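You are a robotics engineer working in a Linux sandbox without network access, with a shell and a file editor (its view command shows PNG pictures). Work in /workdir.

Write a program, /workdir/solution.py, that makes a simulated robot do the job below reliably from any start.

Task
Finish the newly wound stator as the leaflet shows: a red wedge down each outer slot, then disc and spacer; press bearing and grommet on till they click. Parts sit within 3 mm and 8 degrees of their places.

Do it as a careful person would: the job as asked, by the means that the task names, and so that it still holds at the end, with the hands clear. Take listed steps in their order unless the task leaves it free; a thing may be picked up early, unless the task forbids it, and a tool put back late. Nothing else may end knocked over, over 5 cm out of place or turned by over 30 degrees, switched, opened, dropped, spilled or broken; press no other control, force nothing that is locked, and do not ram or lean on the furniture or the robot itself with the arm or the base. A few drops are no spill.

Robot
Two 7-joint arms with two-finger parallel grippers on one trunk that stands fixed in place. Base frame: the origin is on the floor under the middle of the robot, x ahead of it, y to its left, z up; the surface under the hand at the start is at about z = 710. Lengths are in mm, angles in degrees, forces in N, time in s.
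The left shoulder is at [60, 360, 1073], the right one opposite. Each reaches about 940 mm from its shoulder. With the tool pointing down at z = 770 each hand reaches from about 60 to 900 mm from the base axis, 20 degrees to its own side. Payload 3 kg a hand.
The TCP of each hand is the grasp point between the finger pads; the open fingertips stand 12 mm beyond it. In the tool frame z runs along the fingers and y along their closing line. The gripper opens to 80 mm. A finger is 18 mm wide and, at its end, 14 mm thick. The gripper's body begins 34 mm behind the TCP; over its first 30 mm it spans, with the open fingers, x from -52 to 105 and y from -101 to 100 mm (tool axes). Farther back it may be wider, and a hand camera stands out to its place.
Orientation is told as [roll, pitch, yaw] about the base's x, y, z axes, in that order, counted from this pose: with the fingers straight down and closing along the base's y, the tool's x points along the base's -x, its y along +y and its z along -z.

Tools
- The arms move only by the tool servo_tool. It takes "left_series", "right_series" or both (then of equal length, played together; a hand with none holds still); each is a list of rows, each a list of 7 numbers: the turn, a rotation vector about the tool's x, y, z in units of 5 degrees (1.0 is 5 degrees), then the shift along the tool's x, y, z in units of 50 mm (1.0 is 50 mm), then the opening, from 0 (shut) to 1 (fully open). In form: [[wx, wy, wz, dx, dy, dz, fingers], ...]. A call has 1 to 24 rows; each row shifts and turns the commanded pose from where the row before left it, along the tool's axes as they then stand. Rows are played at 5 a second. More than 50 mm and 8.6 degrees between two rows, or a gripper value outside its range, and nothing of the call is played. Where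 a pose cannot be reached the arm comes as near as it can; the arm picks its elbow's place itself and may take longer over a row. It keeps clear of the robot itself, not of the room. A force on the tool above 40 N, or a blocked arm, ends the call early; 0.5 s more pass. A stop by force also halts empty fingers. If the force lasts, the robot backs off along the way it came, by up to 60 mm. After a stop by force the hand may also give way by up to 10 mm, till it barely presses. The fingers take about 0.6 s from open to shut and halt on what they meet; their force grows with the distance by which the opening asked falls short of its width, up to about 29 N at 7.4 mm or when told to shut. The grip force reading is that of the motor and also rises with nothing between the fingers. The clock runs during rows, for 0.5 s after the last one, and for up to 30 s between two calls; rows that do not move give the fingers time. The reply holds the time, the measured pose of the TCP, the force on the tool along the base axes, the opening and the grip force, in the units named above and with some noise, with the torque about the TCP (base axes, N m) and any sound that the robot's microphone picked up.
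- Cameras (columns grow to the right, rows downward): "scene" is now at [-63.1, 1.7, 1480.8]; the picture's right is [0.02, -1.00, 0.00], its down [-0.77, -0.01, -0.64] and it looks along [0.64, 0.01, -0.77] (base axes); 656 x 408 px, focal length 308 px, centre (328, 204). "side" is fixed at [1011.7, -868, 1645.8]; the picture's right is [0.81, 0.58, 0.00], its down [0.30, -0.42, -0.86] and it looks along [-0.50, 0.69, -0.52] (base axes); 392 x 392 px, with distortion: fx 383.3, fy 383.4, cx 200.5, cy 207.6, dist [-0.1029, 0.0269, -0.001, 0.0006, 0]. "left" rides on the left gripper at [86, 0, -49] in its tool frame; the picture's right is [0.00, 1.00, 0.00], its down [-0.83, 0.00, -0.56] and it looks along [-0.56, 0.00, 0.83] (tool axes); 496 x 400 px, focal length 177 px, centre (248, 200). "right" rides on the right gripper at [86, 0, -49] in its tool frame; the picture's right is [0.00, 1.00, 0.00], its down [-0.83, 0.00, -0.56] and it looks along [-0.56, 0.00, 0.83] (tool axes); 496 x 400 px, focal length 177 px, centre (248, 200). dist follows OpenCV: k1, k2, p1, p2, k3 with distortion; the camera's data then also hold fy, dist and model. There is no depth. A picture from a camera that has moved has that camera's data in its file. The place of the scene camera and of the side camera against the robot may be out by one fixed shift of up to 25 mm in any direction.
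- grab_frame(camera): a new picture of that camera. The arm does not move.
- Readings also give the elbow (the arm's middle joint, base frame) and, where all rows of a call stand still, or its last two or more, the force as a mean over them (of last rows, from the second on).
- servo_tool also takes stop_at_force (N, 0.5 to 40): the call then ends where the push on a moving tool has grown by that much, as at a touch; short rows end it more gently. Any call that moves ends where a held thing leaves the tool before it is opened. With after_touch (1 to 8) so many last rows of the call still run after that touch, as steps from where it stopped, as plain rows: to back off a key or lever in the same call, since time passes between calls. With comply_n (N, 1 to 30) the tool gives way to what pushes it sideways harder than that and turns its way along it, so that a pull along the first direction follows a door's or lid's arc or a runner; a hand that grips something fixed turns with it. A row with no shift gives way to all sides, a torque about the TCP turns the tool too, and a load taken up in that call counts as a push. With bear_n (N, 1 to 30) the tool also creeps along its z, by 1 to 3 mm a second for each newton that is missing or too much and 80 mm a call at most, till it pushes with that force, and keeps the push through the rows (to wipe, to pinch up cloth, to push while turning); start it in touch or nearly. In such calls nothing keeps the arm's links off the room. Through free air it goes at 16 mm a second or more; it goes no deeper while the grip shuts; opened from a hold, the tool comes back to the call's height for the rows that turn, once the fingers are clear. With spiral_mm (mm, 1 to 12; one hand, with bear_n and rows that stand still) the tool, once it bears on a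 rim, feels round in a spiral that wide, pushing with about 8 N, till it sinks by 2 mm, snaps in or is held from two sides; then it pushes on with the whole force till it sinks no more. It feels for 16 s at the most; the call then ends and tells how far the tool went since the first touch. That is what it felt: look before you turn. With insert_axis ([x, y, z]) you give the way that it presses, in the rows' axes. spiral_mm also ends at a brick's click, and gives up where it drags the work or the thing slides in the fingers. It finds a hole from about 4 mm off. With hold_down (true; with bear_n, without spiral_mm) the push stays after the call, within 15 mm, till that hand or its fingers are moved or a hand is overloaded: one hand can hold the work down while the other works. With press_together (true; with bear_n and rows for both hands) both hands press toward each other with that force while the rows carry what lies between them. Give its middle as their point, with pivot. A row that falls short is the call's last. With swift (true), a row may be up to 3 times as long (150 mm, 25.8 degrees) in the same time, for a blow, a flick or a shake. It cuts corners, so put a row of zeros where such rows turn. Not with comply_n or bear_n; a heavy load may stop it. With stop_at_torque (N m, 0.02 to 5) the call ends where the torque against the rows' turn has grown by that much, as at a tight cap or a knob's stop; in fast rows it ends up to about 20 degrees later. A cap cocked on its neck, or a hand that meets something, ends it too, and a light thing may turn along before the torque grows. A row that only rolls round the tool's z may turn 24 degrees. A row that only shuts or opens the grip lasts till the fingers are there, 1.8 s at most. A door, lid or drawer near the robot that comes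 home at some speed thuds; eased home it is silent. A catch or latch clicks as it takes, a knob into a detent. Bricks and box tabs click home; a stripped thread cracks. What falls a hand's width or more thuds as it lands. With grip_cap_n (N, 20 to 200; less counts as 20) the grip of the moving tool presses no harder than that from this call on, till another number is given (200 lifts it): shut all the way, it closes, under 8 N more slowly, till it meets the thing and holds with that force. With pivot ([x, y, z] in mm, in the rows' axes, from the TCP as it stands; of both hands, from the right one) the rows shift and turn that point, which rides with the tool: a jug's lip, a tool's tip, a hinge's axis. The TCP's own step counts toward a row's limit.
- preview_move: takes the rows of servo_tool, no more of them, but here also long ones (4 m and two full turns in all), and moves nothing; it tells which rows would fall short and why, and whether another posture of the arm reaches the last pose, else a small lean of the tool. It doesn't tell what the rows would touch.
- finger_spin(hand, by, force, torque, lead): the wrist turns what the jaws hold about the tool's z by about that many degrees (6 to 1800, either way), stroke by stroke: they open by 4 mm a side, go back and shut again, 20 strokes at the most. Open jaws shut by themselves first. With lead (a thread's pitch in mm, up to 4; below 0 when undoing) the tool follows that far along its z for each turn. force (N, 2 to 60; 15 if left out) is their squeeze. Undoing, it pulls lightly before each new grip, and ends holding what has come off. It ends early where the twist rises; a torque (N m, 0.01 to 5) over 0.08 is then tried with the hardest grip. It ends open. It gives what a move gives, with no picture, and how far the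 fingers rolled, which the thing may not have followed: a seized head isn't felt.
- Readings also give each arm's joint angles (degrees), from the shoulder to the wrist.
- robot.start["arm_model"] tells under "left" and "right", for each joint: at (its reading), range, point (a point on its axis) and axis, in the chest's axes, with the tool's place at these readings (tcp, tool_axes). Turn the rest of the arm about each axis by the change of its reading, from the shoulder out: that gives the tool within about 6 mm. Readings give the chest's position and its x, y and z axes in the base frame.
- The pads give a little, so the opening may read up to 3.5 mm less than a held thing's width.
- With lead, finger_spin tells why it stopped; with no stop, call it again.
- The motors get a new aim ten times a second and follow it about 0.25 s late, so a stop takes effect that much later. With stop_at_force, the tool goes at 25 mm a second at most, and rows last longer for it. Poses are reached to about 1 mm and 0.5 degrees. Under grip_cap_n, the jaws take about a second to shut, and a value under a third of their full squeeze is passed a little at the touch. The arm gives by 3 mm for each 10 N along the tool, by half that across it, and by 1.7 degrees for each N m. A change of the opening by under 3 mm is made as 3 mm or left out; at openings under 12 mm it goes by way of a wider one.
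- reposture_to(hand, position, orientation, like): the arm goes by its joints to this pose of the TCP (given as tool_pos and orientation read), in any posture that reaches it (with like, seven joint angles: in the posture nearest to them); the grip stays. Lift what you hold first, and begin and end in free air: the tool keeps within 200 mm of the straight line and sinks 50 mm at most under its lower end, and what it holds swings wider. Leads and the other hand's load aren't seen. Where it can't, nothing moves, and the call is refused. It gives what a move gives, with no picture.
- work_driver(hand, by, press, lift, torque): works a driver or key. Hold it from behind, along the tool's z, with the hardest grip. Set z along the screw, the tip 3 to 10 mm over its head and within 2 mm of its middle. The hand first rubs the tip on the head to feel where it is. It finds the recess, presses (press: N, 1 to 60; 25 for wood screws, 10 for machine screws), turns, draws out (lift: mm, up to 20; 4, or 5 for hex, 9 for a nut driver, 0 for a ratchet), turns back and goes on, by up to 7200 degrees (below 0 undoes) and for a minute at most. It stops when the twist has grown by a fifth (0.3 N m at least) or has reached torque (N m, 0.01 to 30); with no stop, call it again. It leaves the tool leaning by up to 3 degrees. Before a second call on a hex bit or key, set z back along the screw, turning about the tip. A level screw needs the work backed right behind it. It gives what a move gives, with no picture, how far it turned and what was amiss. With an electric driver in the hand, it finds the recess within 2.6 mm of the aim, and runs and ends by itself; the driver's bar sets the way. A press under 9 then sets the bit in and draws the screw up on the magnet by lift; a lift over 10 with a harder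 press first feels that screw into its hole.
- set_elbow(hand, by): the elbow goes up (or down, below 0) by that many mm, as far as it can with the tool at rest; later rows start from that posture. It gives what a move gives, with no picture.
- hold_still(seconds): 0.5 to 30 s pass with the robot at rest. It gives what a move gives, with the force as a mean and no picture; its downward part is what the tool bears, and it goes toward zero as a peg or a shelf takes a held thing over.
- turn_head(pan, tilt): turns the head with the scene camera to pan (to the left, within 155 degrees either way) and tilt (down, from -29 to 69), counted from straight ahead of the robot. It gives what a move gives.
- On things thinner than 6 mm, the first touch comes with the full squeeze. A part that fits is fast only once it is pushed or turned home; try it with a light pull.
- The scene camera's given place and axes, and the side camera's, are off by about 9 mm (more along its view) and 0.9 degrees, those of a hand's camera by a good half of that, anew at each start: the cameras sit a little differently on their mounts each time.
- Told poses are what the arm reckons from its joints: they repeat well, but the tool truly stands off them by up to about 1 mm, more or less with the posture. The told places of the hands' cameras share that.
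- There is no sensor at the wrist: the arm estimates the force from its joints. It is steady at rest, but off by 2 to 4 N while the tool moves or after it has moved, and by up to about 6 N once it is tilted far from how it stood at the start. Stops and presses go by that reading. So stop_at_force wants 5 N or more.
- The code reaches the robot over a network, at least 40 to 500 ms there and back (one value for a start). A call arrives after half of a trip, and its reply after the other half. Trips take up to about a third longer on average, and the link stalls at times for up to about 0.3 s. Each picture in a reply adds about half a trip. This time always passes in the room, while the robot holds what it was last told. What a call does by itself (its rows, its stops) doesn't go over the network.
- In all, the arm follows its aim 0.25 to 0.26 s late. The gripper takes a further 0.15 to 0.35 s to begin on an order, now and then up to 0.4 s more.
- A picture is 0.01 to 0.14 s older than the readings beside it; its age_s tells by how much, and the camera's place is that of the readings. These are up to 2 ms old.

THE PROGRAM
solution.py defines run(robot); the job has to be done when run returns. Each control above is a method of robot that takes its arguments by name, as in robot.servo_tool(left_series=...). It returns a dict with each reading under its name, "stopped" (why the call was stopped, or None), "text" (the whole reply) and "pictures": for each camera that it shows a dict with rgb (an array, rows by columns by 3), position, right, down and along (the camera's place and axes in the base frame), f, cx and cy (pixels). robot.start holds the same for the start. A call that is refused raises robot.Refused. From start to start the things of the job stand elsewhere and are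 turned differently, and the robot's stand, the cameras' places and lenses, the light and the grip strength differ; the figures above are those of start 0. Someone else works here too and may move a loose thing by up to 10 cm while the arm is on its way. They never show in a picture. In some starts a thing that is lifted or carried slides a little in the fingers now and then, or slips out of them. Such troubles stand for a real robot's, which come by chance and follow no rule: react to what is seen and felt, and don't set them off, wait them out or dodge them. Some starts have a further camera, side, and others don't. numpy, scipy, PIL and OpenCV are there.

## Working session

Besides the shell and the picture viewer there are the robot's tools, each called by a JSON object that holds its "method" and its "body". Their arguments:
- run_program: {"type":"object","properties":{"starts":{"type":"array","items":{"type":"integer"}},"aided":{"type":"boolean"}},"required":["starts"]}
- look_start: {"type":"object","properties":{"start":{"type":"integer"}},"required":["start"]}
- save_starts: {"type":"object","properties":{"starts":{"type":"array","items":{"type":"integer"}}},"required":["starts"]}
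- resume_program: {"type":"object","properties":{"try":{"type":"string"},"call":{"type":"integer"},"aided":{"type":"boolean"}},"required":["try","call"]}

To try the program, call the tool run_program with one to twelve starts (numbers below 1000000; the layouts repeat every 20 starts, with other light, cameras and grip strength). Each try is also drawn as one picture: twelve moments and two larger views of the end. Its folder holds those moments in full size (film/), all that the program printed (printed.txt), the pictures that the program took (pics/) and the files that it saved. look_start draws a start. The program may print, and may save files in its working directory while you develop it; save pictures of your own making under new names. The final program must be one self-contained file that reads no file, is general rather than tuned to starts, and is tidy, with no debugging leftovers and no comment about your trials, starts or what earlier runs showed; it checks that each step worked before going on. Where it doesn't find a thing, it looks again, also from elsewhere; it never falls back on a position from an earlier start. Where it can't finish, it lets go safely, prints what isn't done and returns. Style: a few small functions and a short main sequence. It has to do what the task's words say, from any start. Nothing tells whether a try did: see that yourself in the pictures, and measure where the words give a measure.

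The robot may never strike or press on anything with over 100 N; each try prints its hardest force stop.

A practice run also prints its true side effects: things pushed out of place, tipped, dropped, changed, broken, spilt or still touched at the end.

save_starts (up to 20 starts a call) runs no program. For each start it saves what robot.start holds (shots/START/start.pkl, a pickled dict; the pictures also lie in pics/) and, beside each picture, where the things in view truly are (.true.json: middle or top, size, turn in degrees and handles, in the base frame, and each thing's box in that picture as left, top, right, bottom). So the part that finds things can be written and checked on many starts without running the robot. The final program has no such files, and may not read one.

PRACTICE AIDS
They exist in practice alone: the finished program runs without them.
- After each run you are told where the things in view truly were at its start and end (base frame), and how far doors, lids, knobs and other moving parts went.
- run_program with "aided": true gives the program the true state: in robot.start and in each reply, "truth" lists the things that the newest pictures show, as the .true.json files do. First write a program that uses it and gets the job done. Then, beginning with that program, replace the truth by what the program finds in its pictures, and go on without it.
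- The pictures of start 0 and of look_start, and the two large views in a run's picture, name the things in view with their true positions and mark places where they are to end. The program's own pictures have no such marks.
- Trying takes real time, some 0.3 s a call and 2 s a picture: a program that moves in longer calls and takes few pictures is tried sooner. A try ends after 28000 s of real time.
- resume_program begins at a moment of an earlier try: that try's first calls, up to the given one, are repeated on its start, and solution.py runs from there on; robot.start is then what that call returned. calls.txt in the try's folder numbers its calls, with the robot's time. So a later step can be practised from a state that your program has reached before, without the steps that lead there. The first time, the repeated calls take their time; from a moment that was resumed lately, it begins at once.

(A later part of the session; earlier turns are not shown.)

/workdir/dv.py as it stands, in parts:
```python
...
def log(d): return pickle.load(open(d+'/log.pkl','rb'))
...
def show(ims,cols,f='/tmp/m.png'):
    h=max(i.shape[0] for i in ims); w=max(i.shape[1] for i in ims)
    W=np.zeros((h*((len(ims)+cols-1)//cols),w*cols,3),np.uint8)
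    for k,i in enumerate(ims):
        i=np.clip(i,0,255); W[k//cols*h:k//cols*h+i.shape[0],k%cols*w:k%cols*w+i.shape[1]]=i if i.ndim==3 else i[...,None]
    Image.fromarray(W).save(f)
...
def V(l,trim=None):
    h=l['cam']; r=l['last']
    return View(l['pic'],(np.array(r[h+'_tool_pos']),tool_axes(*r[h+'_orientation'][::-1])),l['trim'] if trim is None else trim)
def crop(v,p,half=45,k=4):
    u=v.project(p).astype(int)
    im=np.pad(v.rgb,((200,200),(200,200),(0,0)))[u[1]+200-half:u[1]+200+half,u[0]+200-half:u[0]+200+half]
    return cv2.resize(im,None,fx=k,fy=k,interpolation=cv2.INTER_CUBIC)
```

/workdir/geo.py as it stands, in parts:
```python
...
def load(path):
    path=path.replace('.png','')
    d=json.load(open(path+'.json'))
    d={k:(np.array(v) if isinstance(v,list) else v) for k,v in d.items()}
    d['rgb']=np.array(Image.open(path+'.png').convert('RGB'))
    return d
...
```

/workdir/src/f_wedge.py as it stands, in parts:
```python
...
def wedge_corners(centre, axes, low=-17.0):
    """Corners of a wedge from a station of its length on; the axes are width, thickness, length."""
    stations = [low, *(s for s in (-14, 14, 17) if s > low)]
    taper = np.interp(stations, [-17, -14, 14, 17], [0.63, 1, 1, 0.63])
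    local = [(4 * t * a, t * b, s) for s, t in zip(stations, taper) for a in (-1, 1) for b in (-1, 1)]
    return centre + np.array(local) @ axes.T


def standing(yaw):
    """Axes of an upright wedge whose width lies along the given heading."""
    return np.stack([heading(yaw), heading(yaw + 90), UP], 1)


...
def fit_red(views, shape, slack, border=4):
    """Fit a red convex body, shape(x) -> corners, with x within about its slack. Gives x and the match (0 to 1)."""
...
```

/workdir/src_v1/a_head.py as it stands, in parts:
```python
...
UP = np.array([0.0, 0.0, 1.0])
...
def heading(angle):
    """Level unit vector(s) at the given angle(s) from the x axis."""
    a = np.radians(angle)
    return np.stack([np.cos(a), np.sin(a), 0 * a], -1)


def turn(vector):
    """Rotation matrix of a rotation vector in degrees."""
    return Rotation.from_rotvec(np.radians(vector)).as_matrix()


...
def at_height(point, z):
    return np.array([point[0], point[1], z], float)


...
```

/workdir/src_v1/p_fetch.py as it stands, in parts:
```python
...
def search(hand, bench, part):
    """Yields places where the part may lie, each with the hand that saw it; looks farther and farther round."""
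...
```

```bash
cd /workdir && cat src/n_setup.py src/p_fetch.py src/r_rings.py src/z_main.py
```

```text
# ---------------------------------------------------------------- getting to know the bench

def find_stator(hand):
    """Rough middle of the stator's face, looked for from several places."""
    for x, y in ((560, 0), (560, 130), (560, -130), (450, 0), (660, 0), (450, 200), (450, -200)):
        hand.travel(np.array([x, y, 1030.0]), tool_axes(), over=1000)
        view = hand.look()
        pose, score = spot_face(view, hand.pos, 170, 1.5)
        if score > 0.42:
            return at_height(view.on_level(view.project(pose[:3]), FACE), FACE)
    raise Unfinished("the stator was not found")


def calibrate(hand, near):
    """Find how the hand's camera really sits, and with it the stator's pose."""
    for extra in (0, 20, 40):
        views = []
        for yaw, pitch, ahead, aside, z in ((0, 0, 15, 55, 880), (0, 0, 15, -55, 880), (-70, 0, 15, 0, 865), (-70, 30, 50, 0, 875),
                                            (0, -20, 10, 0, 890), (70, 30, 50, 0, 875), (70, 0, 15, 0, 865)):
            pos = at_height(near + ahead * heading(yaw) + [0, aside, 0], z + extra)
            while pitch > 0 and hand.spare_reach(pos, tool_axes(yaw, pitch)) < 20:
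                pos, pitch = pos - 6 * heading(yaw), pitch - 5
            hand.travel(pos, tool_axes(yaw, pitch), over=865)
            views.append(hand.look())
        solved = solve_mount(views, hand.mount, near)
        if solved:
            hand.mount, hand.stator = solved
            hand.robot.say(hand.side,hand.mount,hand.stator) #DEV
            return
    raise Unfinished(f"the {hand.side} camera could not be calibrated")


def measure_stator(hand, view, covered=0.0):
    """Update the hand's idea of the stator's pose from a close picture; the stator can turn on its block."""
    for guess in (lambda: hand.stator, lambda: respot(view, hand.stator)):
        pose, _, count = fit_face(view, guess(), [3, 3, 0.4, 0.05, 0.05, 3], covered=covered)
        DEV.append(('face',count)) #DEV
        if count > (35 if covered else 60):
            hand.stator = np.r_[pose[:3], 0, 0, pose[5]]
            return


def respot(view, old):
    """A fresh rough pose, with the turn kept nearest to the old one."""
    pose = spot_face(view, old[:3], 30, 0.8)[0]
    return np.r_[view.on_level(view.project(pose[:3]), old[2]), 0, 0, old[5] + (pose[5] - old[5] + 30) % 60 - 30]


def look_twice(hand, point, z=880, aside=45):
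    """Two pictures of the surroundings of a point, from either side of it."""
    views = []
    for y in sorted((-aside, aside), key=lambda y: abs(point[1] + y - hand.pos[1])):
        hand.travel(at_height(point + [10, y, 0], z), tool_axes())
        views.append(hand.look())
    return views


def survey_rack(hand, bench, side):
    """Find the wedges that stand in the rack on one side, and with them the rack."""
    for ahead in (0, -70, 60):
        near = bench.middle + [ahead, side * 210, 0]
        found = spot_racked(look_twice(hand, near), near - [30, 0, 0],
                            lambda p: (bench.distance(p) > 3) & (side * (p - bench.middle)[..., 1] > 0))
        bench.wedges[side] = sorted(found, key=lambda p: side * p[1])
        if len(found) > 1:
            dx, dy = side * (bench.wedges[side][-1] - bench.wedges[side][0])[:2]
            yaw = np.degrees(np.arctan2(-dx, dy))
            bench.racks[side] = bench.wedges[side][-1] - 80 * side * heading(yaw + 90), yaw
        if found:
            return


# ---------------------------------------------------------------- fetching a loose part

SEARCH = ((0, 210), (60, 270), (-110, 170), (-100, 20), (-20, 390), (-190, 280), (-200, 60))   # ahead and outward of the stator


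def fit_loose(views, part, guess, quick=False):
    return fit_flat(views, guess) if part is WEDGE else fit_ring(views, part, guess, quick)


def search(hand, bench, part):
    """Yields places where the part may lie, each with the hand that saw it; looks farther and farther round."""
    for ahead, aside in SEARCH:
        for seeker in (hand, hand.other):
            near = bench.middle + [ahead, seeker.sign * aside, 0]
            views = look_twice(seeker, near)
            spots = colour_spots(views, part, near, lambda points, floor: bench.may_lie(points, floor, views))
            places = sorted((fit_loose(views, part, spot, quick=True) for spot in spots), key=lambda p: -p.score)
            hand.robot.say(' survey',part.name,*['%.2f%s'%(p.score,(p.centre-bench.middle).round()) for p in places[:4]]) #DEV
            yield from ((seeker, place.centre) for place in places[:3] if place.score > 0.08)


def grasp_point(part, place, axes):
    """Where the fingertips go. A flat wedge is taken by the end that lies toward the camera."""
    point = place.centre + 14 * place.along * np.sign(place.along @ axes[:, 0])
    return point + (part.height / 2 - part.overlap if lies_level(place) else -2.5) * UP


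def best_grasp(hand, bench, part, place, blocked):
    """Tool axes with room for the hand and its closing line square to the part, unlike those that were blocked."""
    def merit(yaw, pitch):
        axes = tool_axes(yaw, pitch)
        room = bench.clearance(grasp_point(part, place, axes) - axes @ FINGERTIP, axes, hand.opening)
        askew = abs(axes[:, 1] @ place.along) + (0 if lies_level(place) else abs(axes[:, 1] @ place.axis))
        repeats = sum(abs(axes[:, 1] @ other[:, 1]) > 0.85 for other in blocked)
        return min(room, 6) - 40 * askew - 10 * repeats - pitch / 4 - abs(yaw) / 150 + axes[:, 0] @ hand.axes[:, 0] / 2

    choices = [(-hand.sign * yaw, pitch) for yaw in range(-75, 101, 5) for pitch in (0, 15)]
    return tool_axes(*max(choices, key=lambda choice: merit(*choice)))


def inspect(hand, bench, part, guess, axes):
    """The pose of the part from three close pictures; the hand ends above it."""
    above, ahead, views = guess - 55 * axes[:, 2], -unit(axes[:, 0] * [1, 1, 0]), []
    aside = max((side * 55 * axes[:, 1] for side in (-1, 1)), key=lambda d: bench.clearance(above + d, axes, hand.opening))
    for pos in (above + 75 * ahead + 15 * UP, above + aside, above):
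        while bench.clearance(pos, axes, hand.opening) < 5:
            pos = pos + 10 * UP
        hand.travel(pos, axes)
        views.append(hand.look())
    place = fit_loose(views, part, guess)
    hand.robot.note(' inspect '+part.name,place.centre,part.name,hand,'score %.2f'%place.score,place.axis*10,hand.reading[hand.side+'_orientation']) #DEV
    return place


def pick(hand, bench, part, guess):
    """Look closely and take the part. Gives its pose in the tool's frame, or None."""
    place, blocked = Place(guess, UP, 0.0), []
    for _ in range(6):
        hand.opening = (2 * part.radius if part is DISC and place.axis[2] < 0.7 else part.grip) + 11
        axes = best_grasp(hand, bench, part, place, blocked)
        if not place.score or np.linalg.norm(turn_vector(axes.T @ hand.axes)) > 12:
            place = inspect(hand, bench, part, place.centre, axes)
            if place.score < 0.17:
                return None
            continue
        point = grasp_point(part, place, axes)
        hand.move(at_height(point, max(point[2] + 16, RACK + 6)) - axes @ FINGERTIP, axes, stride=15, stop_at_force=8)
        hand.settle(FINGERTIP, at_height(point, hand.tip[2]), axes, (0.6, 0.6))
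        hand.feel_down(point[2])
        hand.robot.say(' down',hand.tip-point,'room %.0f'%bench.clearance(hand.pos,axes,hand.opening),DEV) #DEV
        if hand.tip[2] < point[2] + part.leeway:
            return close_on(hand, part, place)
        blocked.append(axes)
        hand.move(hand.pos + 40 * UP)
    return None


def close_on(hand, part, place):
    """Shut the fingers and lift. Gives the part's pose in the tool's frame, or None if it isn't between them."""
    opening = hand.opening
    hand.grip(0)
    axis = np.sign(place.axis[2]) * UP if lies_level(place) else place.axis
    held = Place(hand.axes.T @ (place.centre - hand.pos) * [1, 0, 1], unit(hand.axes.T @ axis * [1, 0, 1]), place.score)
    hand.robot.say(' grip',hand.width,held.centre) #DEV
    if hand.width < 0.2 * part.grip:
        hand.grip(opening)
        held = None
    hand.move(hand.pos + 24 * UP, stride=8)
    return held


def level_pitch(held):
    """The tool's pitch at which the held part lies as level as the table's nearness allows."""
    return max(range(-15, 41), key=lambda pitch: abs(tool_axes(0, pitch)[2] @ held.axis))


def hand_over(giver, part, held):
    """Pass a ring that is upside down to the other hand, which meets it head on. Gives its pose in that hand."""
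    taker, meeting = giver.other, np.array([550.0, 0.0, 1020.0])
    axes = tool_axes(90 * giver.sign, 90 + level_pitch(held))
    giver.park()
    giver.travel(meeting - axes @ held.centre, axes)
    taken = FINGERTIP + [0, 0, part.height / 2 - part.overlap]
    axes, taker.opening = tool_axes(0, 0, -90 * taker.sign), part.grip + 14
    taker.move(meeting - axes @ (taken + [0, 0, 60]), axes)
    taker.move(meeting - axes @ (taken + [0, 0, 14]), axes)
    centre = giver.pos + giver.axes @ held.centre
    taker.settle(taken + [0, 0, 14], centre, axes, (0.6, 0.6))
    taker.move(centre - axes @ taken, axes, stride=3, stop_at_force=8)
    taker.grip(0)
    taker.look(); taker.robot.note(' handover',centre,part.name,taker,taker.pos+taker.axes@taken-centre,taker.width,giver.width,taker.reading[taker.side+'_force']) #DEV
    if taker.width < 0.4 * part.grip:
        taker.grip(part.grip + 14)
        taker.move(taker.pos - 80 * axes[:, 2])
        return giver, held
    giver.grip(2 * part.radius + 14)
    giver.move(giver.pos - 80 * giver.axes[:, 2], stride=15)
    return taker, Place(taken, -UP, held.score)


def lay_down(hand, bench, held, side):
    """Set the held part on the free table in front of a board. Gives the place."""
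    spot, axes = bench.middle + [-145, 150 * side, TABLE + 6], tool_axes(0, level_pitch(held))
    hand.travel(spot + 30 * UP - axes @ held.centre, axes)
    hand.feel_down(TABLE - 2)
    hand.robot.say(' laid',hand.tip) #DEV
    hand.grip(min(hand.width + 24, 80))
    hand.move(hand.pos + 40 * UP, stride=15)
    return spot


def fetch(hand, bench, part, guesses=()):
    """Find the part and take it level and right side up. Gives the hand that holds it and its pose in that hand."""
    for hand, guess in chain(guesses, search(hand, bench, part)):
        for _ in range(4):
            held = pick(hand, bench, part, guess)
            if held is None:
                break
            upward = hand.axes[2] @ held.axis
            if upward > 0.995 and (part is not WEDGE or hand.width > 5 and level_pitch(held) == 0):
                return hand, held
            if upward < -0.995:
                hand, held = hand_over(hand, part, held)
            guess = lay_down(hand, bench, held, hand.sign)
    raise Unfinished(f"the {part.name} was not found, or could not be picked up")


# ---------------------------------------------------------------- rings on the shaft

LOWEST_TIP = SHAFT_END - 45   # fingertips round the shaft; any lower and the gripper's body would meet its end


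def sits_true(hand, view, part, held):
    """Whether the ring still sits in the fingers as it was taken."""
    expected = hand.pos + hand.axes @ held.centre
    seen = fit_part([view], part, expected, UP, [2, 0.5, 1], 8)
    hand.robot.note(' held %s'%(seen.centre-expected),expected,part.name,hand,'score %.2f'%seen.score,seen.axis*57,hand.width,hand.stator,DEV) #DEV
    return seen.score < 0.2 or (lies_level(seen) and level_distance(seen.centre, expected) < 3.5)


def thread_ring(hand, part, held):
    """Guide the held ring onto the shaft, follow it down as far as the hand can and let go. False if it is still held."""
    axes = tool_axes(0, level_pitch(held))
    bottom = held.centre - part.height / 2 * held.axis
    lowest = {BEARING.name: LOWEST_TIP + 9, GROMMET.name: SHAFT_END - 5}.get(part.name, LOWEST_TIP)
    for _ in range(2):
        hand.travel(at_height(hand.stator, SHAFT_END + 15) - axes @ bottom, axes)
        if hand.width < 5:
            raise Slipped("a part left the fingers")
        view = hand.look()
        measure_stator(hand, view, covered=30)
        if not sits_true(hand, view, part, held):
            return False
        hand.move(at_height(hand.stator, SHAFT_END + 3) - axes @ bottom, axes, stride=20)
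        if part in (DISC, SPACER):
            hand.feel_down(lowest + 5, stride=4)
        hand.settle(bottom, at_height(hand.stator, (hand.pos + hand.axes @ bottom)[2]), axes, (0.3, 0.3))
        hand.feel_down(lowest)
        hand.look(); hand.robot.note(' lowered',hand.pos+hand.axes@held.centre,part.name,hand,hand.pos+hand.axes@bottom-at_height(hand.stator,0),hand.width,DEV) #DEV
        if (hand.pos + hand.axes @ bottom)[2] > SHAFT_END - 3:
            hand.stay(2, bear_n=7, spiral_mm=4, insert_axis=[float(c) for c in -hand.axes[2]])
            if hand.tip[2] > lowest + 2:
                hand.feel_down(lowest)
            hand.look(); hand.robot.note(' spiral',hand.pos+hand.axes@held.centre,part.name,hand,hand.pos+hand.axes@bottom-at_height(hand.stator,0),hand.width,DEV) #DEV
        if (hand.pos + hand.axes @ bottom)[2] < SHAFT_END - (4 if part is GROMMET else 16):
            hand.grip(part.grip + 12)
            hand.move(at_height(hand.pos, 870), stride=15)
            return True
        hand.move(at_height(hand.pos, 870), stride=5)
    return False


def feel_along_shaft(hand, yaw, opening, z):
    """Lower the empty fingertips along the shaft, to a height or until they touch something. Gives the height reached."""
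    hand.opening = max(opening, 24) if opening else 0
    hand.travel(at_height(hand.stator, 870), tool_axes(yaw))
    if hand.feel_down(z + 16, stride=4):
        hand.settle(FINGERTIP, at_height(hand.stator, hand.tip[2]), tool_axes(yaw), (0.6, 0.4))
        hand.grip(opening)
        hand.feel_down(z, stride=3)
    hand.robot.say(' felt',round(yaw),opening,hand.tip-at_height(hand.stator,0)) #DEV
    return hand.tip[2]


def recentre(hand, part, yaw, z):
    """Pinch a ring that sits askew on the shaft and let go again; that sets it straight along the closing line."""
    feel_along_shaft(hand, yaw, part.grip + 14, z)
    hand.grip(0)
    hand.robot.say(' recentre',hand.width) #DEV
    hand.grip(part.grip + 14)
    hand.move(at_height(hand.pos, 870), stride=15)


def ease_down(hand, yaw):
    """Bear on a ring that hangs on the shaft's shoulder and stroke it outward. False if none is felt there."""
    hangs = feel_along_shaft(hand, yaw, 17.5, LOWEST_TIP) > LOWEST_TIP + 1.5
    if hangs:
        hand.move(hand.pos - 2 * UP)
    hand.grip(26)
    hand.move(at_height(hand.pos, 870), stride=15)
    return hangs


def seat_loose_ring(hand, part):
    """See to it that the disc or spacer has slid down over the shaft's shoulder. False if it isn't on the shaft."""
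    for attempt in range(10):
        hand.opening = 60
        views = look_twice(hand, hand.stator[:3], 870)
        measure_stator(hand, views[-1], covered=30)
        places = [fit_part(views, part, at_height(hand.stator, z), UP, [1, 1, 2], lean)
                  for z, lean in ((part.seat, 2), (SHOULDER + 3, 10), (SHAFT_END + 3, 10))]
        hand.robot.note(' seat',max(places, key=lambda p: p.score).centre,part.name,hand,['%.2f %.2f'%(p.score,own_colour(views, part, p)) for p in places],DEV) #DEV
        places = [p for p in places if p.score > 0.08 and own_colour(views, part, p) > 0.6 * part.pale]
        if not places:
            return False
        place = max(places, key=lambda p: p.score)
        lean = np.degrees(np.arctan2(place.axis[1], place.axis[0]))
        if place.centre[2] < part.seat + 4:
            if not ease_down(hand, 0):
                return True
        elif place.centre[2] > SHOULDER + 15 or lies_level(place) or attempt % 3 == 2:
            recentre(hand, part, 0 if attempt % 2 else -90 * hand.sign, max(LOWEST_TIP, place.centre[2] - 1))
        else:
            ease_down(hand, lean % 180 - 90)
    raise Unfinished(f"the {part.name} does not slide down")


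def press_ring(hand, part):
    """Press the bearing or grommet on until it clicks. False if it isn't on the shaft."""
    top = part.seat + part.height / 2
    for attempt in range(5):
        height = feel_along_shaft(hand, -90 * hand.sign if attempt % 2 else 0, 18.5 if part is BEARING else 0, top - 5)
        for force in (14, 20, 25, 30) if top - 2.5 < height < top + 4 else ():
            if not hand.clicked:
                hand.stay(10, bear_n=force)
                hand.robot.say('  bear',force,hand.tip-at_height(hand.stator,top),hand.reading[hand.side+'_force']) #DEV
                hand.stay(2, bear_n=6)
        hand.move(at_height(hand.pos, 870), stride=10)
        if hand.clicked or height < top - 2.5:
            return hand.clicked
        if height > top + 4:
            recentre(hand, part, 0 if attempt % 2 else -90 * hand.sign, height - 7)
    raise Unfinished(f"the {part.name} did not click")


def fit_ring_on(hand, bench, part):
    hand.clicked = hand.other.clicked = False
    guesses = []
    for _ in range(7):
        try:
            hand, held = fetch(hand, bench, part, guesses)
            if not thread_ring(hand, part, held):
                guesses = [(hand, lay_down(hand, bench, held, hand.sign))]
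                continue
        except Slipped:
            hand.robot.say('SLIPPED') #DEV
            pass   # it may have fallen onto the shaft
        if (seat_loose_ring if part in (DISC, SPACER) else press_ring)(hand, part):
            return
    raise Unfinished(f"the {part.name} did not stay on the shaft")


# ---------------------------------------------------------------- the job

def get_ready(left, right):
    """Find the stator, calibrate both hand cameras on it and find the racks."""
    right.park()
    bench = Bench(find_stator(right))
    for hand in (right, left):
        calibrate(hand, bench.middle)
        bench.middle = at_height(hand.stator, 0)
        survey_rack(hand, bench, hand.sign)
    DEV.clear() #DEV
    return bench


def withdraw(hand):
    """Set down on the table whatever the hand still holds, and move it clear."""
    try:
        if hand.opening == 0 and hand.width > 0.5 and hand.stator is not None:
            hand.travel(at_height(hand.stator[:3] + [-140, 180 * hand.sign, 0], TABLE + 60), tool_axes())
            hand.feel_down(TABLE)
            hand.grip(min(hand.width + 24, 80))
        hand.park()
    except (Unfinished, Slipped, hand.robot.Refused) as problem:
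        print(f"The {hand.side} hand could not withdraw: {problem}")


def run(robot):
    robot=Dev(robot) #DEV
    left, right = Hand(robot, "left"), Hand(robot, "right")
    left.other, right.other = right, left
    rings = ((left, DISC), (left, SPACER), (right, BEARING), (right, GROMMET))
    to_do = ["wedges"] + [part.name for _, part in rings]
    try:
        bench = get_ready(left, right)
        fit_wedges(left, bench)
        to_do.remove("wedges")
        for hand, part in rings:
            fit_ring_on(hand, bench, part)
            to_do.remove(part.name)
        print("The stator is finished.")
    except (Unfinished, Slipped, robot.Refused) as problem:
        print(f"Stopped: {problem}. Not done: {', '.join(to_do)}.")
        import traceback; robot.say(traceback.format_exc()) #DEV
    except Exception: #DEV
        import traceback; robot.say('CRASH',traceback.format_exc()) #DEV
    for hand in (right, left):
        withdraw(hand)
    robot.save() #DEV
```

```bash
cd /workdir && cat dev_tail.py | head -120; cat t23.py; grep -h "take" runs/030_start121/notes.txt | cut -c1-260
```

```text
import pickle
np.set_printoptions(suppress=True,precision=1,linewidth=250)
class Dev:
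    def __init__(s,r): s.r=r; s.L=[]; s.last=r.start; s.Refused=r.Refused; s.start=r.start; s.truth=r.start.get('truth'); s.n=0; s.f=open('notes.txt','w'); s.C=[]
    def __getattr__(s,k):
        f=getattr(s.r,k)
        def g(**kw):
            r=f(**kw); s.last=r; s.n+=1
            if k=='grab_frame': s.truth=r.get('truth')
            else: s.C.append((s.n,k,{a:b for a,b in kw.items() if 'series' not in a},{a:b for a,b in r.items() if a not in('pictures','truth')}))
            x=[l for l in r['text'].split('\n') if any(w in l for w in ('sound','click','thud','crack','heard','left the','short','microphone'))]
            if x: s.say('#%d'%s.n,x)
            return r
        return g
    def say(s,*x):
        print(*[' '.join(' '.join(map(str,e)) for e in y) if y is DEV else y for y in x],file=s.f,flush=True)
        if any(y is DEV for y in x): DEV.clear()
    def log(s,h): s.L.append(dict(cam=h.side,pic=s.last['pictures'][h.side],last={k:v for k,v in h.reading.items() if k not in('pictures','truth')},truth=s.truth,trim=h.mount,stator=h.stator,n=s.n))
    def note(s,tag,p,name,h,*x,frame=np.eye(3)):
        T=[t for t in s.truth or [] if name in t['name'] and 'board' not in t['name']]; o=''
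        if T and p is not None: t=min(T,key=lambda t:np.linalg.norm(t['centre']-p)); o='true-seen %s tilt %s'%((t['centre']-p)@frame,t['tilt'])
        s.say(tag,'#%d/%d'%(s.n,len(s.L)-1),p,o,*x)
    def save(s): pickle.dump(s.L,open('log.pkl','wb')); pickle.dump(s.C,open('calls.pkl','wb'))
import glob,re,numpy as np
np.set_printoptions(suppress=True,precision=2,linewidth=200)
def vec(s): return np.array([float(x) for x in s.split()])
W=[]
for f in sorted(glob.glob('runs/02[5-8]_*/notes.txt')):
    cur=None
    for l in open(f):
        if l.startswith('take'): cur=dict(run=f.split('/')[1],slid=None,tries=[],take=re.search(r'true-seen \[([^\]]*)\]',l)); W.append(cur)
        m=re.match(r'\s+slid \[([^\]]*)\]',l)
        if m and cur and not cur['tries']: cur['slid']=vec(m[1])
        m=re.match(r'\s+slot (\S+) (\d+) (\d) depth (\S+) \[([^\]]*)\]',l)
        if m and cur: cur['angle']=int(m[1]); cur['tries'].append((int(m[2]),float(m[4]),vec(m[5])))
W=[w for w in W if w['tries']]
for w in W: w['n']=w['tries'][-1][0]
def st(tag,S): 
    n=np.array([w['n'] for w in S]); print(tag,len(S),'first %.2f'%np.mean(n==0),'hist',np.bincount(np.minimum(n,8)))
far=[w for w in W if abs(w['angle'])<90]; near=[w for w in W if abs(w['angle'])>90]
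for tag,S in (('far',far),('near',near)):
    st(tag,S); st(' nofit',[w for w in S if w['slid'] is None] or S)
    F=[w for w in S if w['slid'] is not None]
    for lo,hi in ((-9,-0.7),(-0.7,0),(0,0.7),(0.7,1.5),(1.5,9)):
        G=[w for w in F if lo<w['slid'][0]<=hi]
        if G and tag=='near': st('  width %s..%s'%(lo,hi),G)
    for lo,hi in ((-9,-0.15),(-0.15,0.15),(0.15,0.35),(0.35,9)):
        G=[w for w in F if lo<w['slid'][1]<=hi]
        if G: st('  thick %s..%s'%(lo,hi),G)
    print(' mean slid',np.mean([w['slid'] for w in F],0))
for a in (-15,-45,-75,15,45,75,-165,-135,-105,165,135,105):
    S=[w for w in W if w['angle']==a]; st(a,S)
    ok=[w['tries'][-1][2][:2] for w in S if w['tries'][-1][1]>4.5]
    print('     end err',np.mean(ok,0),np.std(ok,0),'slid',np.mean([w['slid'] for w in S if w['slid'] is not None],0))
print()
for w in W:
    if w['n']>=4: print(w['run'],w['angle'],w['n'],w['slid'],[t[1] for t in w['tries']][:14])
import pickle
rows=pickle.load(open('/tmp/rows.pkl','rb'))
for run in ('028_start117','028_start133'):
    print(run,[(round(float(r[3])),round(float(r[4])),r[5]) for r in rows if r[0]==run][-26:])
print([(r[1],round(float(r[3])),round(float(r[4])),r[5]) for r in rows if r[0]=='014_start0'])
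take #52/20 [454.7 -18.2 735.2] true-seen [ 1.3  0.2 -0.2] tilt 0 1.4 rack 0.91 [ 0.2 -0.5 -0.4] settle 2 [ 91.  47. -40. 136.  -6. -10.  68.]
take #69/23 [451.3 -50.2 736.7] true-seen [ 2.7  0.2 -1.7] tilt 0 1.4 rack 0.88 [ 1.7 -0.9 -0.4] settle 1 [ 92.  47. -39. 132.  -6.  -6.  70.]
take #164/43 [450.  -81.8 736.3] true-seen [ 3.  -0.2 -1.3] tilt 0 1.4 rack 0.89 [ 1.3 -0.4 -0.6] settle 1 [ 91.  48. -38. 127. -11.  -2.  76.]
take #197/47 [462.5 219.5 734.7] true-seen [0.5 0.5 0.3] tilt 0 1.4 rack 0.87 [-0.3  0.3 -0.8] settle 2 [ 46.  53.  15.  92. -70.  38. 111.]
take #214/50 [462.1 251.1 735.3] true-seen [ 0.9  0.9 -0.3] tilt 0 1.4 rack 0.87 [ 0.3 -0.2 -0.6] settle 2 [ 85.  60. -29.  90.  -8.  24.  78.]
take #230/53 [463.5 283.5 734.8] true-seen [-0.5  0.5  0.2] tilt 0 1.4 rack 0.88 [-0.2 -0.5  0.6] settle 1 [ 84.  64. -28.  81.  -6.  28.  78.]
take #261/62 [ 452.  -113.4  735.9] true-seen [-0.   0.4 -0.9] tilt 0 1.4 rack 0.96 [ 0.9  1.1 -1.3] settle 2 [ 10.  36.  17. 121.   5.  51.  24.]
take #277/65 [ 450.9 -145.6  735.7] true-seen [ 0.1  0.6 -0.7] tilt 0 1.4 rack 0.96 [ 0.7  0.5 -0.8] settle 2 [  8.  34.  16. 124.   5.  50.  21.]
take #294/68 [ 449.9 -177.7  735.9] true-seen [ 0.1  0.7 -0.9] tilt 0 1.4 rack 0.95 [ 0.9  1.  -0.6] settle 2 [  6.  33.  14. 126.   4.  50.  18.]
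take #311/71 [463.3 315.8 735.4] true-seen [-0.3  0.2 -0.4] tilt 0 1.4 rack 0.97 [ 0.4 -0.6 -0.8] settle 2 [  0.  30.   4. 130.   0.  50.   5.]
take #329/74 [463.2 347.7 735.8] true-seen [-0.2  0.3 -0.8] tilt 0 1.4 rack 0.97 [ 0.8 -1.2 -0.8] settle 2 [ -1.  30.   2. 130.  -1.  50.   2.]
take #347/77 [463.5 380.2 735.3] true-seen [-0.5 -0.2 -0.3] tilt 0 1.4 rack 0.97 [ 0.3  0.5 -0.9] settle 2 [ -3.  30.   1. 130.  -2.  50.  -1.]
```

```bash
cd /workdir && cat dv.py ed.py py.sh; ls runs | tr '\n' ' '; ls runs/030_start121
```

```text
import glob,pickle,time,numpy as np
from PIL import Image
np.set_printoptions(suppress=True,precision=2,linewidth=200)
for _f in sorted(glob.glob('/workdir/src/[a-z]_*.py')): exec(compile(open(_f).read(),_f,'exec'))
def log(d): return pickle.load(open(d+'/log.pkl','rb'))
def tru(L,name):
    o={}
    for l in L:
        for t in l['truth'] or []:
            if name in t['name']: o[tuple(t['centre'])]=t
    return list(o.values())
def show(ims,cols,f='/tmp/m.png'):
    h=max(i.shape[0] for i in ims); w=max(i.shape[1] for i in ims)
    W=np.zeros((h*((len(ims)+cols-1)//cols),w*cols,3),np.uint8)
    for k,i in enumerate(ims):
        i=np.clip(i,0,255); W[k//cols*h:k//cols*h+i.shape[0],k%cols*w:k%cols*w+i.shape[1]]=i if i.ndim==3 else i[...,None]
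    Image.fromarray(W).save(f)
D13=[f'runs/013_start{s}' for s in (1,2,3,4,6,7,8,9,12,18,19)]
def V(l,trim=None):
    h=l['cam']; r=l['last']
    return View(l['pic'],(np.array(r[h+'_tool_pos']),tool_axes(*r[h+'_orientation'][::-1])),l['trim'] if trim is None else trim)
def crop(v,p,half=45,k=4):
    u=v.project(p).astype(int)
    im=np.pad(v.rgb,((200,200),(200,200),(0,0)))[u[1]+200-half:u[1]+200+half,u[0]+200-half:u[0]+200+half]
    return cv2.resize(im,None,fx=k,fy=k,interpolation=cv2.INTER_CUBIC)
def sub(p,a,b):
    p='/workdir/src/'+p; s=open(p).read(); assert s.count(a)==1,(p,a,s.count(a)); open(p,'w').write(s.replace(a,b))
def cut(p,a,b):
    p='/workdir/src/'+p; s=open(p).read(); i=s.index(a); j=s.index(b,i); open(p,'w').write(s[:i]+s[j:])
def put(p,a,b,new):
    p='/workdir/src/'+p; s=open(p).read(); i=s.index(a); j=s.index(b,i+1) if b else len(s); open(p,'w').write(s[:i]+new+s[j:])
#!/bin/bash
cd /workdir; PYTHONPATH=/workdir:$PYTHONPATH python "$@"
002_start6 003_start0 004_start0 005_start0 006_start0 007_start0 008_start0 009_start0 010_start0 011_start0 012_start0 013_start1 013_start12 013_start14 013_start18 013_start19 013_start2 013_start3 013_start4 013_start6 013_start7 013_start8 013_start9 014_start0 015_start1 015_start2 015_start3 015_start4 015_start5 015_start6 016_start1 016_start2 016_start27 016_start3 016_start49 016_start5 017_start1 017_start2 017_start6 018_start2 018_start22 018_start4 019_start1 019_start4 019_start6 020_start19 020_start3 020_start6 021_start3 022_start19 023_start10 023_start13 024_start11 024_start15 024_start16 024_start17 025_start21 025_start23 025_start26 025_start27 025_start32 025_start34 025_start36 025_start38 026_start21 026_start24 026_start25 026_start32 026_start34 026_start38 027_start100 027_start101 027_start102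 027_start103 027_start104 027_start105 027_start106 027_start107 027_start108 027_start109 028_start110 028_start111 028_start112 028_start113 028_start114 028_start115 028_start116 028_start117 028_start118 028_start119 028_start127 028_start133 029_start0 029_start12 029_start3 030_start117 030_start119 030_start120 030_start121 030_start122 030_start123 030_start124 030_start125 030_start126 030_start128 030_start129 030_start133 calls.pkl
calls.txt
film
film.png
log.pkl
notes.txt
pics
printed.txt
solution.py
```

```bash
cd /workdir && cat > t30.py <<'E'
from dv import *
import re
S=[]
for f in sorted(glob.glob('runs/02[568]_*/notes.txt')+glob.glob('runs/030_*/notes.txt')):
    d=f[:-10]
    try: L=log(d)
    except Exception: continue
    for l in open(f):
        m=re.match(r'take #\d+/(\d+) \[([^\]]*)\] true-seen \[([^\]]*)\]',l)
        if not m: continue
        i=int(m[1]); p=np.array(m[2].split(),float)
        T=[t for t in L[i]['truth'] if 'red wedge' in t['name']]
        t=min(T,key=lambda t:np.linalg.norm(t['centre']-p))
        for k in (i-1,i): L[k]['pic']={a:b for a,b in L[k]['pic'].items()}
        S.append(dict(run=d[5:],i=i,ls=[{a:b for a,b in L[k].items() if a!='truth'} for k in (i-1,i)],seen=p,true=np.array(t['centre'],float),t=t))
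pickle.dump(S,open('/tmp/takes.pkl','wb')); print(len(S)); print(S[0]['t'])
ims=[]
for s in S:
    if s['run']=='030_start121' and s['i'] in (20,23,43,62):
        for l in s['ls']: ims.append(crop(V(l),s['true']+8*UP,40,4))
show(ims,4)
E
./py.sh t30.py
```

```text
434
{'name': 'long red wedge', 'centre': [456.0, -18.0, 735.0], 'size': [2.0, 8.0, 34.0], 'yaw': -92.0, 'tilt': 0, 'foot_top_z': [718.0, 752.0]}
```

View /tmp/m.png

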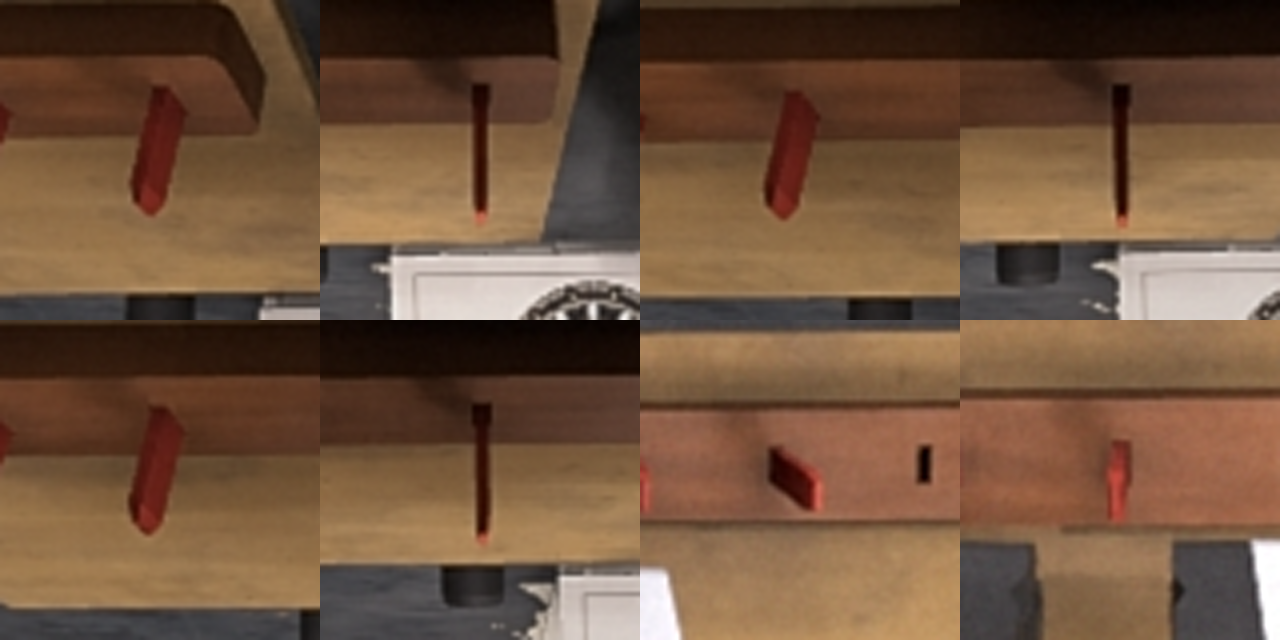

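```bash
cd /workdir && cat > t31.py <<'E'
from dv import *
from multiprocessing import Pool
S=pickle.load(open('/tmp/takes.pkl','rb'))
def one(s):
    views=[V(l) for l in s['ls']]; o=[]
    yaw=(s['t']['yaw']+180)%180-90
    g=at_height(s['true']+[1,0.5,0],735)
    for slack in ([4,4,0.3,1,0.7],[4,4,0.1,1,0.7],[4,4,0.03,1,0.7],[4,4,0.1,0.3,0.3],[4,4,0.03,0.3,0.3],[4,4,0.06,0.5,0.5]):
        pose=lambda x:(g+x[:3],standing(yaw)@turn([x[3],x[4],0]))
        x,m=fit_red(views,lambda x:wedge_corners(*pose(x),low=-5),slack)
        c,ax=pose(x)
        tip=c-17*ax[:,2]
        o.append(np.r_[s['true']-c,m,s['true']-17*UP-tip,x[3:]])
    far=abs(s['ls'][1]['last'][s['ls'][1]['cam']+'_orientation'][1]+30)<5
    return far,np.array(o)
with Pool(6) as p: R=p.map(one,S)
far=np.array([r[0] for r in R]); A=np.array([r[1] for r in R])
pickle.dump((far,A),open('/tmp/rackeval.pkl','wb'))
for k in range(A.shape[1]):
    for tag,m in (('far',far),('near',~far)):
        a=A[m,k]; print(k,tag,m.sum(),'mean',a[:,[0,1,2,4,5]].mean(0),'std',a[:,[0,1,2,4,5]].std(0),'max',np.abs(a[:,[0,1,2,4,5]]).max(0),'match min %.2f'%a[:,3].min(),'lean',a[:,7:].mean(0),a[:,7:].std(0))
E
nproc; time ./py.sh t31.py
```

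```text
2
0 far 232 mean [ 0.29 -0.06  0.06  0.17 -0.05] std [0.94 0.57 0.65 0.94 0.68] max [3.25 1.59 1.73 3.32 2.32] match min 0.72 lean [-0.06 -0.41] [1.3  0.96]
0 near 202 mean [ 0.05  0.01 -0.31 -0.25  0.02] std [0.5  0.6  0.72 0.51 0.94] max [1.38 1.72 2.54 1.46 3.27] match min 0.88 lean [-0.04 -1.03] [2.09 0.52]
1 far 232 mean [ 0.29 -0.05  0.04  0.18 -0.04] std [0.9  0.56 0.33 0.89 0.67] max [2.82 1.56 0.94 2.62 2.06] match min 0.71 lean [-0.04 -0.39] [1.28 0.93]
1 near 202 mean [ 0.01 -0.   -0.07 -0.29  0.01] std [0.47 0.58 0.18 0.49 0.95] max [1.29 1.66 0.68 1.61 3.32] match min 0.84 lean [-0.04 -1.02] [2.12 0.51]
2 far 232 mean [ 0.31 -0.05  0.01  0.2  -0.03] std [0.88 0.56 0.05 0.88 0.67] max [2.61 1.52 0.19 2.3  1.95] match min 0.71 lean [-0.05 -0.35] [1.27 0.92]
2 near 202 mean [-0.01 -0.   -0.01 -0.3   0.01] std [0.47 0.58 0.02 0.49 0.95] max [1.32 1.66 0.07 1.64 3.33] match min 0.82 lean [-0.05 -1.02] [2.13 0.51]
3 far 232 mean [ 0.32 -0.05  0.04  0.3  -0.05] std [0.92 0.57 0.33 0.91 0.59] max [2.87 1.53 0.94 2.83 1.63] match min 0.71 lean [-0.03 -0.06] [0.74 0.24]
3 near 202 mean [ 0.09 -0.   -0.07 -0.01  0.  ] std [0.48 0.57 0.18 0.48 0.67] max [1.33 1.83 0.68 1.35 2.15] match min 0.83 lean [-0.02 -0.34] [1.15 0.13]
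4 far 232 mean [ 0.33 -0.05  0.01  0.31 -0.04] std [0.9  0.57 0.05 0.89 0.59] max [2.78 1.5  0.19 2.67 1.59] match min 0.71 lean [-0.03 -0.05] [0.73 0.24]
4 near 202 mean [ 0.08 -0.01 -0.01 -0.02 -0.  ] std [0.47 0.57 0.02 0.48 0.67] max [1.29 1.81 0.07 1.39 2.17] match min 0.82 lean [-0.01 -0.34] [1.15 0.14]
5 far 232 mean [ 0.32 -0.05  0.02  0.26 -0.04] std [0.89 0.56 0.17 0.88 0.63] max [2.72 1.53 0.51 2.54 1.65] match min 0.71 lean [-0.04 -0.19] [1.02 0.54]
5 near 202 mean [ 0.04 -0.   -0.03 -0.17  0.  ] std [0.47 0.57 0.07 0.48 0.81] max [1.28 1.71 0.27 1.52 2.83] match min 0.82 lean [-0.03 -0.71] [1.7  0.32]
real	1m2.916s
user	2m0.637s
sys	0m2.672s
```

```bash
cd /workdir && cat > t32.py <<'E'
import glob,re,numpy as np
np.set_printoptions(suppress=True,precision=2,linewidth=200)
def vec(s): return np.array([float(x) for x in s.split()])
W=[]
for f in sorted(glob.glob('runs/030_*/notes.txt')):
    cur=None
    for l in open(f):
        if l.startswith('take'):
            m=re.search(r'true-seen \[([^\]]*)\].*rack \S+ \[([^\]]*)\]',l)
            cur=dict(run=f.split('/')[1],tries=[],take=vec(m[1]),fit=vec(m[2]),car=None); W.append(cur)
        m=re.match(r'\s+carried .*true-seen \[([^\]]*)\]',l)
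        if m and cur and cur['car'] is None: cur['car']=vec(m[1])
        m=re.match(r'\s+slot (\S+) (\d+) (\d) depth (\S+) \[([^\]]*)\]',l)
        if m and cur: cur['angle']=int(m[1]); cur['tries'].append((int(m[2]),float(m[4]),vec(m[5])))
W=[w for w in W if w['tries']]
for w in W: w['n']=w['tries'][-1][0]
for tag,S in (('far',[w for w in W if abs(w['angle'])<90]),('near',[w for w in W if abs(w['angle'])>90])):
    n=np.array([w['n'] for w in S]); print(tag,len(S),np.bincount(n))
    C=np.array([w['car'] for w in S if w['car'] is not None]); print(C.mean(0),C.std(0))
for w in W:
    if w['n']>=1 or abs(w['take'][0])>1.5: print(w['run'],w['angle'],w['n'],'take',w['take'],'fit',w['fit'],'carried',w['car'],[t[1] for t in w['tries']][:18],w['tries'][-1][2][:2])
E
python t32.py
```

```text
far 72 [57  5  7  0  2  0  0  0  0  0  0  0  0  0  0  0  0  1]
[ 0.43  0.04 -0.03] [1.04 0.52 0.75]
near 71 [69  1  1]
[-0.09  0.15 -0.65] [0.68 0.46 0.84]
030_start119 -75 1 take [-0.9 -1.1  0.2] fit [-0.2 -1.  -1.3] carried [-1.9 -0.2  0.5] [0.6, 8.8] [ 1.  -0.2]
030_start120 -15 2 take [-0.5 -0.1 -0.5] fit [ 0.5  0.9 -3.3] carried [-1.6  0.6 -0.9] [-0.2, -0.1, 6.4] [0.4 0.6]
030_start120 -75 4 take [ 0.6 -0.6 -1.1] fit [ 1.1 -0.3 -0. ] carried [ 0.5 -0.8 -1.1] [1.2, -0.7, 0.9, -0.7, 8.0] [0.6 0.4]
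030_start121 -45 17 take [ 2.7  0.2 -1.7] fit [ 1.7 -0.9 -0.4] carried [ 3.3  0.1 -1.2] [-1.6, -1.2, -1.2, -0.9, -1.0, -1.0, -1.2, -1.1, -1.0, 1.3, -0.8, -0.8, 0.8, -1.1, -1.1, -0.8, -1.1, 7.5] [ 0.7 -0.3]
030_start121 -75 1 take [ 3.  -0.2 -1.3] fit [ 1.3 -0.4 -0.6] carried [ 3.7 -1.  -0.5] [-1.0, 1.8, 8.3] [-1.  -0.3]
030_start122 -15 0 take [2.6 1.  0.1] fit [-0.1 -1.5 -2.4] carried [ 1.2 -0.6  0.4] [7.5] [-0.2 -0.3]
030_start122 -45 0 take [ 2.   0.5 -0.2] fit [ 0.2 -1.2 -2.2] carried [ 2.1  0.1 -0.5] [4.4, 7.5] [-0.  -0.4]
030_start122 -75 0 take [1.7 0.4 0.7] fit [-0.7 -1.1 -1.9] carried [1.8 0.3 0.3] [8.1] [-0.   0.2]
030_start122 15 2 take [ 0.2 -0.2 -0. ] fit [ 0.   0.8 -0.9] carried [0.3 0.5 0.3] [0.6, 0.5, 8.5] [ 0.8 -0.3]
030_start122 75 2 take [ 1.8  1.2 -0.7] fit [ 0.7  0.4 -1.6] carried [ 1.8  0.  -0.5] [-0.5, -0.7, 6.6] [-0.6 -0.2]
030_start122 105 1 take [ 0.4  1.1 -0.2] fit [ 0.2  1.3 -1.5] carried [-0.1  2.  -1.2] [3.1, 3.2, 7.7] [0.9 0.2]
030_start123 -75 1 take [ 0.2  0.7 -0.3] fit [ 0.3 -0.6 -0.3] carried [ 0.5  0.1 -2.3] [-0.8, 7.5] [0.6 0. ]
030_start123 75 2 take [-0.5  0.4 -0.4] fit [0.4 1.2 0.2] carried [-0.8 -0.5 -0.4] [0.4, 0.1, 9.1] [0.8 0.2]
030_start124 -15 1 take [-0.1  0.3  0.6] fit [-0.6 -0.3 -1.5] carried [-0.8 -0.2  1.3] [0.3, 8.9] [0.3 0.4]
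030_start125 15 0 take [1.6 0.2 0.3] fit [-0.3  0.1  0.4] carried [0.9 1.  0. ] [8.3] [-0.1  0. ]
030_start125 45 0 take [1.6 0.6 1.2] fit [-1.2 -0.1 -0.3] carried [0.6 0.5 1.4] [7.3] [ 0.1 -0.3]
030_start126 -15 0 take [ 2.1 -1.4 -1.1] fit [ 1.1 -0.6  0. ] carried [ 1.6 -0.6 -0.9] [7.6] [-0.7  0.5]
030_start126 15 2 take [ 1.4 -0.3  0.9] fit [-0.9 -0.5 -0. ] carried [0.7 0.3 0.3] [1.2, 0.6, 5.9] [-0.2  0.1]
030_start128 15 2 take [ 0.7 -0.4  0.9] fit [-0.9  2.4 -1.2] carried [0.7 0.2 0.5] [0.5, 0.8, 6.6] [-0.1 -0.5]
030_start128 -135 2 take [ 0.2  0.6 -1.1] fit [ 1.1 -1.4 -0.8] carried [ 0.4  0.4 -1.4] [2.0, 2.1, 2.1, 2.3, 7.4] [0.2 0.1]
030_start129 15 1 take [ 1.   0.3 -0.2] fit [ 0.2  0.7 -0.6] carried [ 1.4 -1.2 -0.2] [1.2, 8.5] [-0.5 -0.5]
030_start133 -15 4 take [ 1.8  0.  -0.3] fit [ 0.3  0.5 -0.1] carried [ 1.8  0.5 -0.6] [-0.2, -0.0, 0.4, 0.1, 6.5] [-0.5  0.3]
030_start133 -45 2 take [ 1.   0.2 -0.3] fit [ 0.3  1.  -0.1] carried [ 0.6  0.4 -0.4] [0.4, 0.3, 8.2] [-0.5  0.8]
```

```bash
cd /workdir && cat > t33.py <<'E'
import numpy as np
r=np.random.default_rng(0); N=200000
ex=0.4+r.standard_t(6,N)*0.95; ey=r.standard_t(4,N)*0.28
for n in (24,32):
  for sx,sy in ((0.7,0.35),(0.9,0.35),(0.9,0.3),(1.0,0.3),(1.1,0.3),(1.2,0.3),(1.0,0.25),(1.2,0.25),(1.0,0.35)):
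    k=np.arange(n); a=np.radians(137.5*k); o=np.sqrt(k)[:,None]*np.c_[np.cos(a),np.sin(a)]*[sx,sy]
    X=ex[:,None]+o[:,0]+r.normal(0,0.45,(N,n)); Y=ey[:,None]+o[:,1]+r.normal(0,0.28,(N,n))
    ok=(np.abs(X)/2.3)**4+(np.abs(Y)/0.6)**4<1
    f=ok.any(1); t=np.argmax(ok,1)[f]
    print(n,sx,sy,'fail %.3f%%'%(100*(1-f.mean())),'first %.2f'%np.mean(t==0),'mean %.2f'%t.mean())
E
python t33.py
```

```text
24 0.7 0.35 fail 0.392% first 0.75 mean 0.76
24 0.9 0.35 fail 0.298% first 0.75 mean 0.72
24 0.9 0.3 fail 0.370% first 0.75 mean 0.74
24 1.0 0.3 fail 0.350% first 0.75 mean 0.73
24 1.1 0.3 fail 0.338% first 0.75 mean 0.72
24 1.2 0.3 fail 0.333% first 0.75 mean 0.72
24 1.0 0.25 fail 0.474% first 0.75 mean 0.75
24 1.2 0.25 fail 0.451% first 0.75 mean 0.74
24 1.0 0.35 fail 0.273% first 0.75 mean 0.72
32 0.7 0.35 fail 0.252% first 0.75 mean 0.80
32 0.9 0.35 fail 0.177% first 0.75 mean 0.75
32 0.9 0.3 fail 0.236% first 0.75 mean 0.77
32 1.0 0.3 fail 0.236% first 0.75 mean 0.76
32 1.1 0.3 fail 0.234% first 0.75 mean 0.75
32 1.2 0.3 fail 0.240% first 0.75 mean 0.74
32 1.0 0.25 fail 0.324% first 0.75 mean 0.79
32 1.2 0.25 fail 0.339% first 0.75 mean 0.77
32 1.0 0.35 fail 0.170% first 0.74 mean 0.74
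```

```bash
cd /workdir && cat > t34.py <<'E'
from dv import *
from multiprocessing import Pool
S=pickle.load(open('/tmp/takes.pkl','rb')); far,A=pickle.load(open('/tmp/rackeval.pkl','rb'))
m=A[:,1,3]; o=np.argsort(m)[:14]
print([(S[i]['run'],S[i]['i'],round(m[i],2)) for i in o])
show([crop(V(l),S[i]['true']+8*UP,40,3) for i in o[:6] for l in S[i]['ls']],4)
def one(s):
    views=[V(l) for l in s['ls']]
    yaw=(s['t']['yaw']+180)%180-90; side=np.sign(s['true'][1]-s['ls'][0]['stator'][1])
    out=[]
    for d in (16,32):
        g=at_height(s['true']-side*d*heading(yaw+90),735)
        pose=lambda x:(g+x[:3],standing(yaw)@turn([x[3],x[4],0]))
        x,m=fit_red(views,lambda x:wedge_corners(*pose(x),low=-5),[4,4,0.1,1,0.7]); out.append(m)
    return out
with Pool(2) as p: R=np.array(p.map(one,S))
print(np.sort(R,0)[-12:].T)
E
time ./py.sh t34.py
```

```text
[('030_start123', 33, np.float64(0.71)), ('030_start126', 37, np.float64(0.72)), ('025_start34', 41, np.float64(0.72)), ('026_start34', 33, np.float64(0.73)), ('028_start118', 33, np.float64(0.74)), ('030_start129', 29, np.float64(0.74)), ('025_start34', 38, np.float64(0.74)), ('030_start129', 36, np.float64(0.75)), ('025_start34', 35, np.float64(0.75)), ('028_start118', 30, np.float64(0.75)), ('030_start123', 36, np.float64(0.76)), ('030_start129', 33, np.float64(0.76)), ('026_start34', 36, np.float64(0.76)), ('028_start118', 36, np.float64(0.76))]
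[[0.94 0.94 0.94 0.95 0.95 0.95 0.96 0.96 0.96 0.97 0.98 0.98]
 [0.14 0.14 0.14 0.15 0.16 0.16 0.17 0.18 0.18 0.2  0.21 0.23]]
real	0m32.707s
user	0m59.763s
sys	0m1.482s
```

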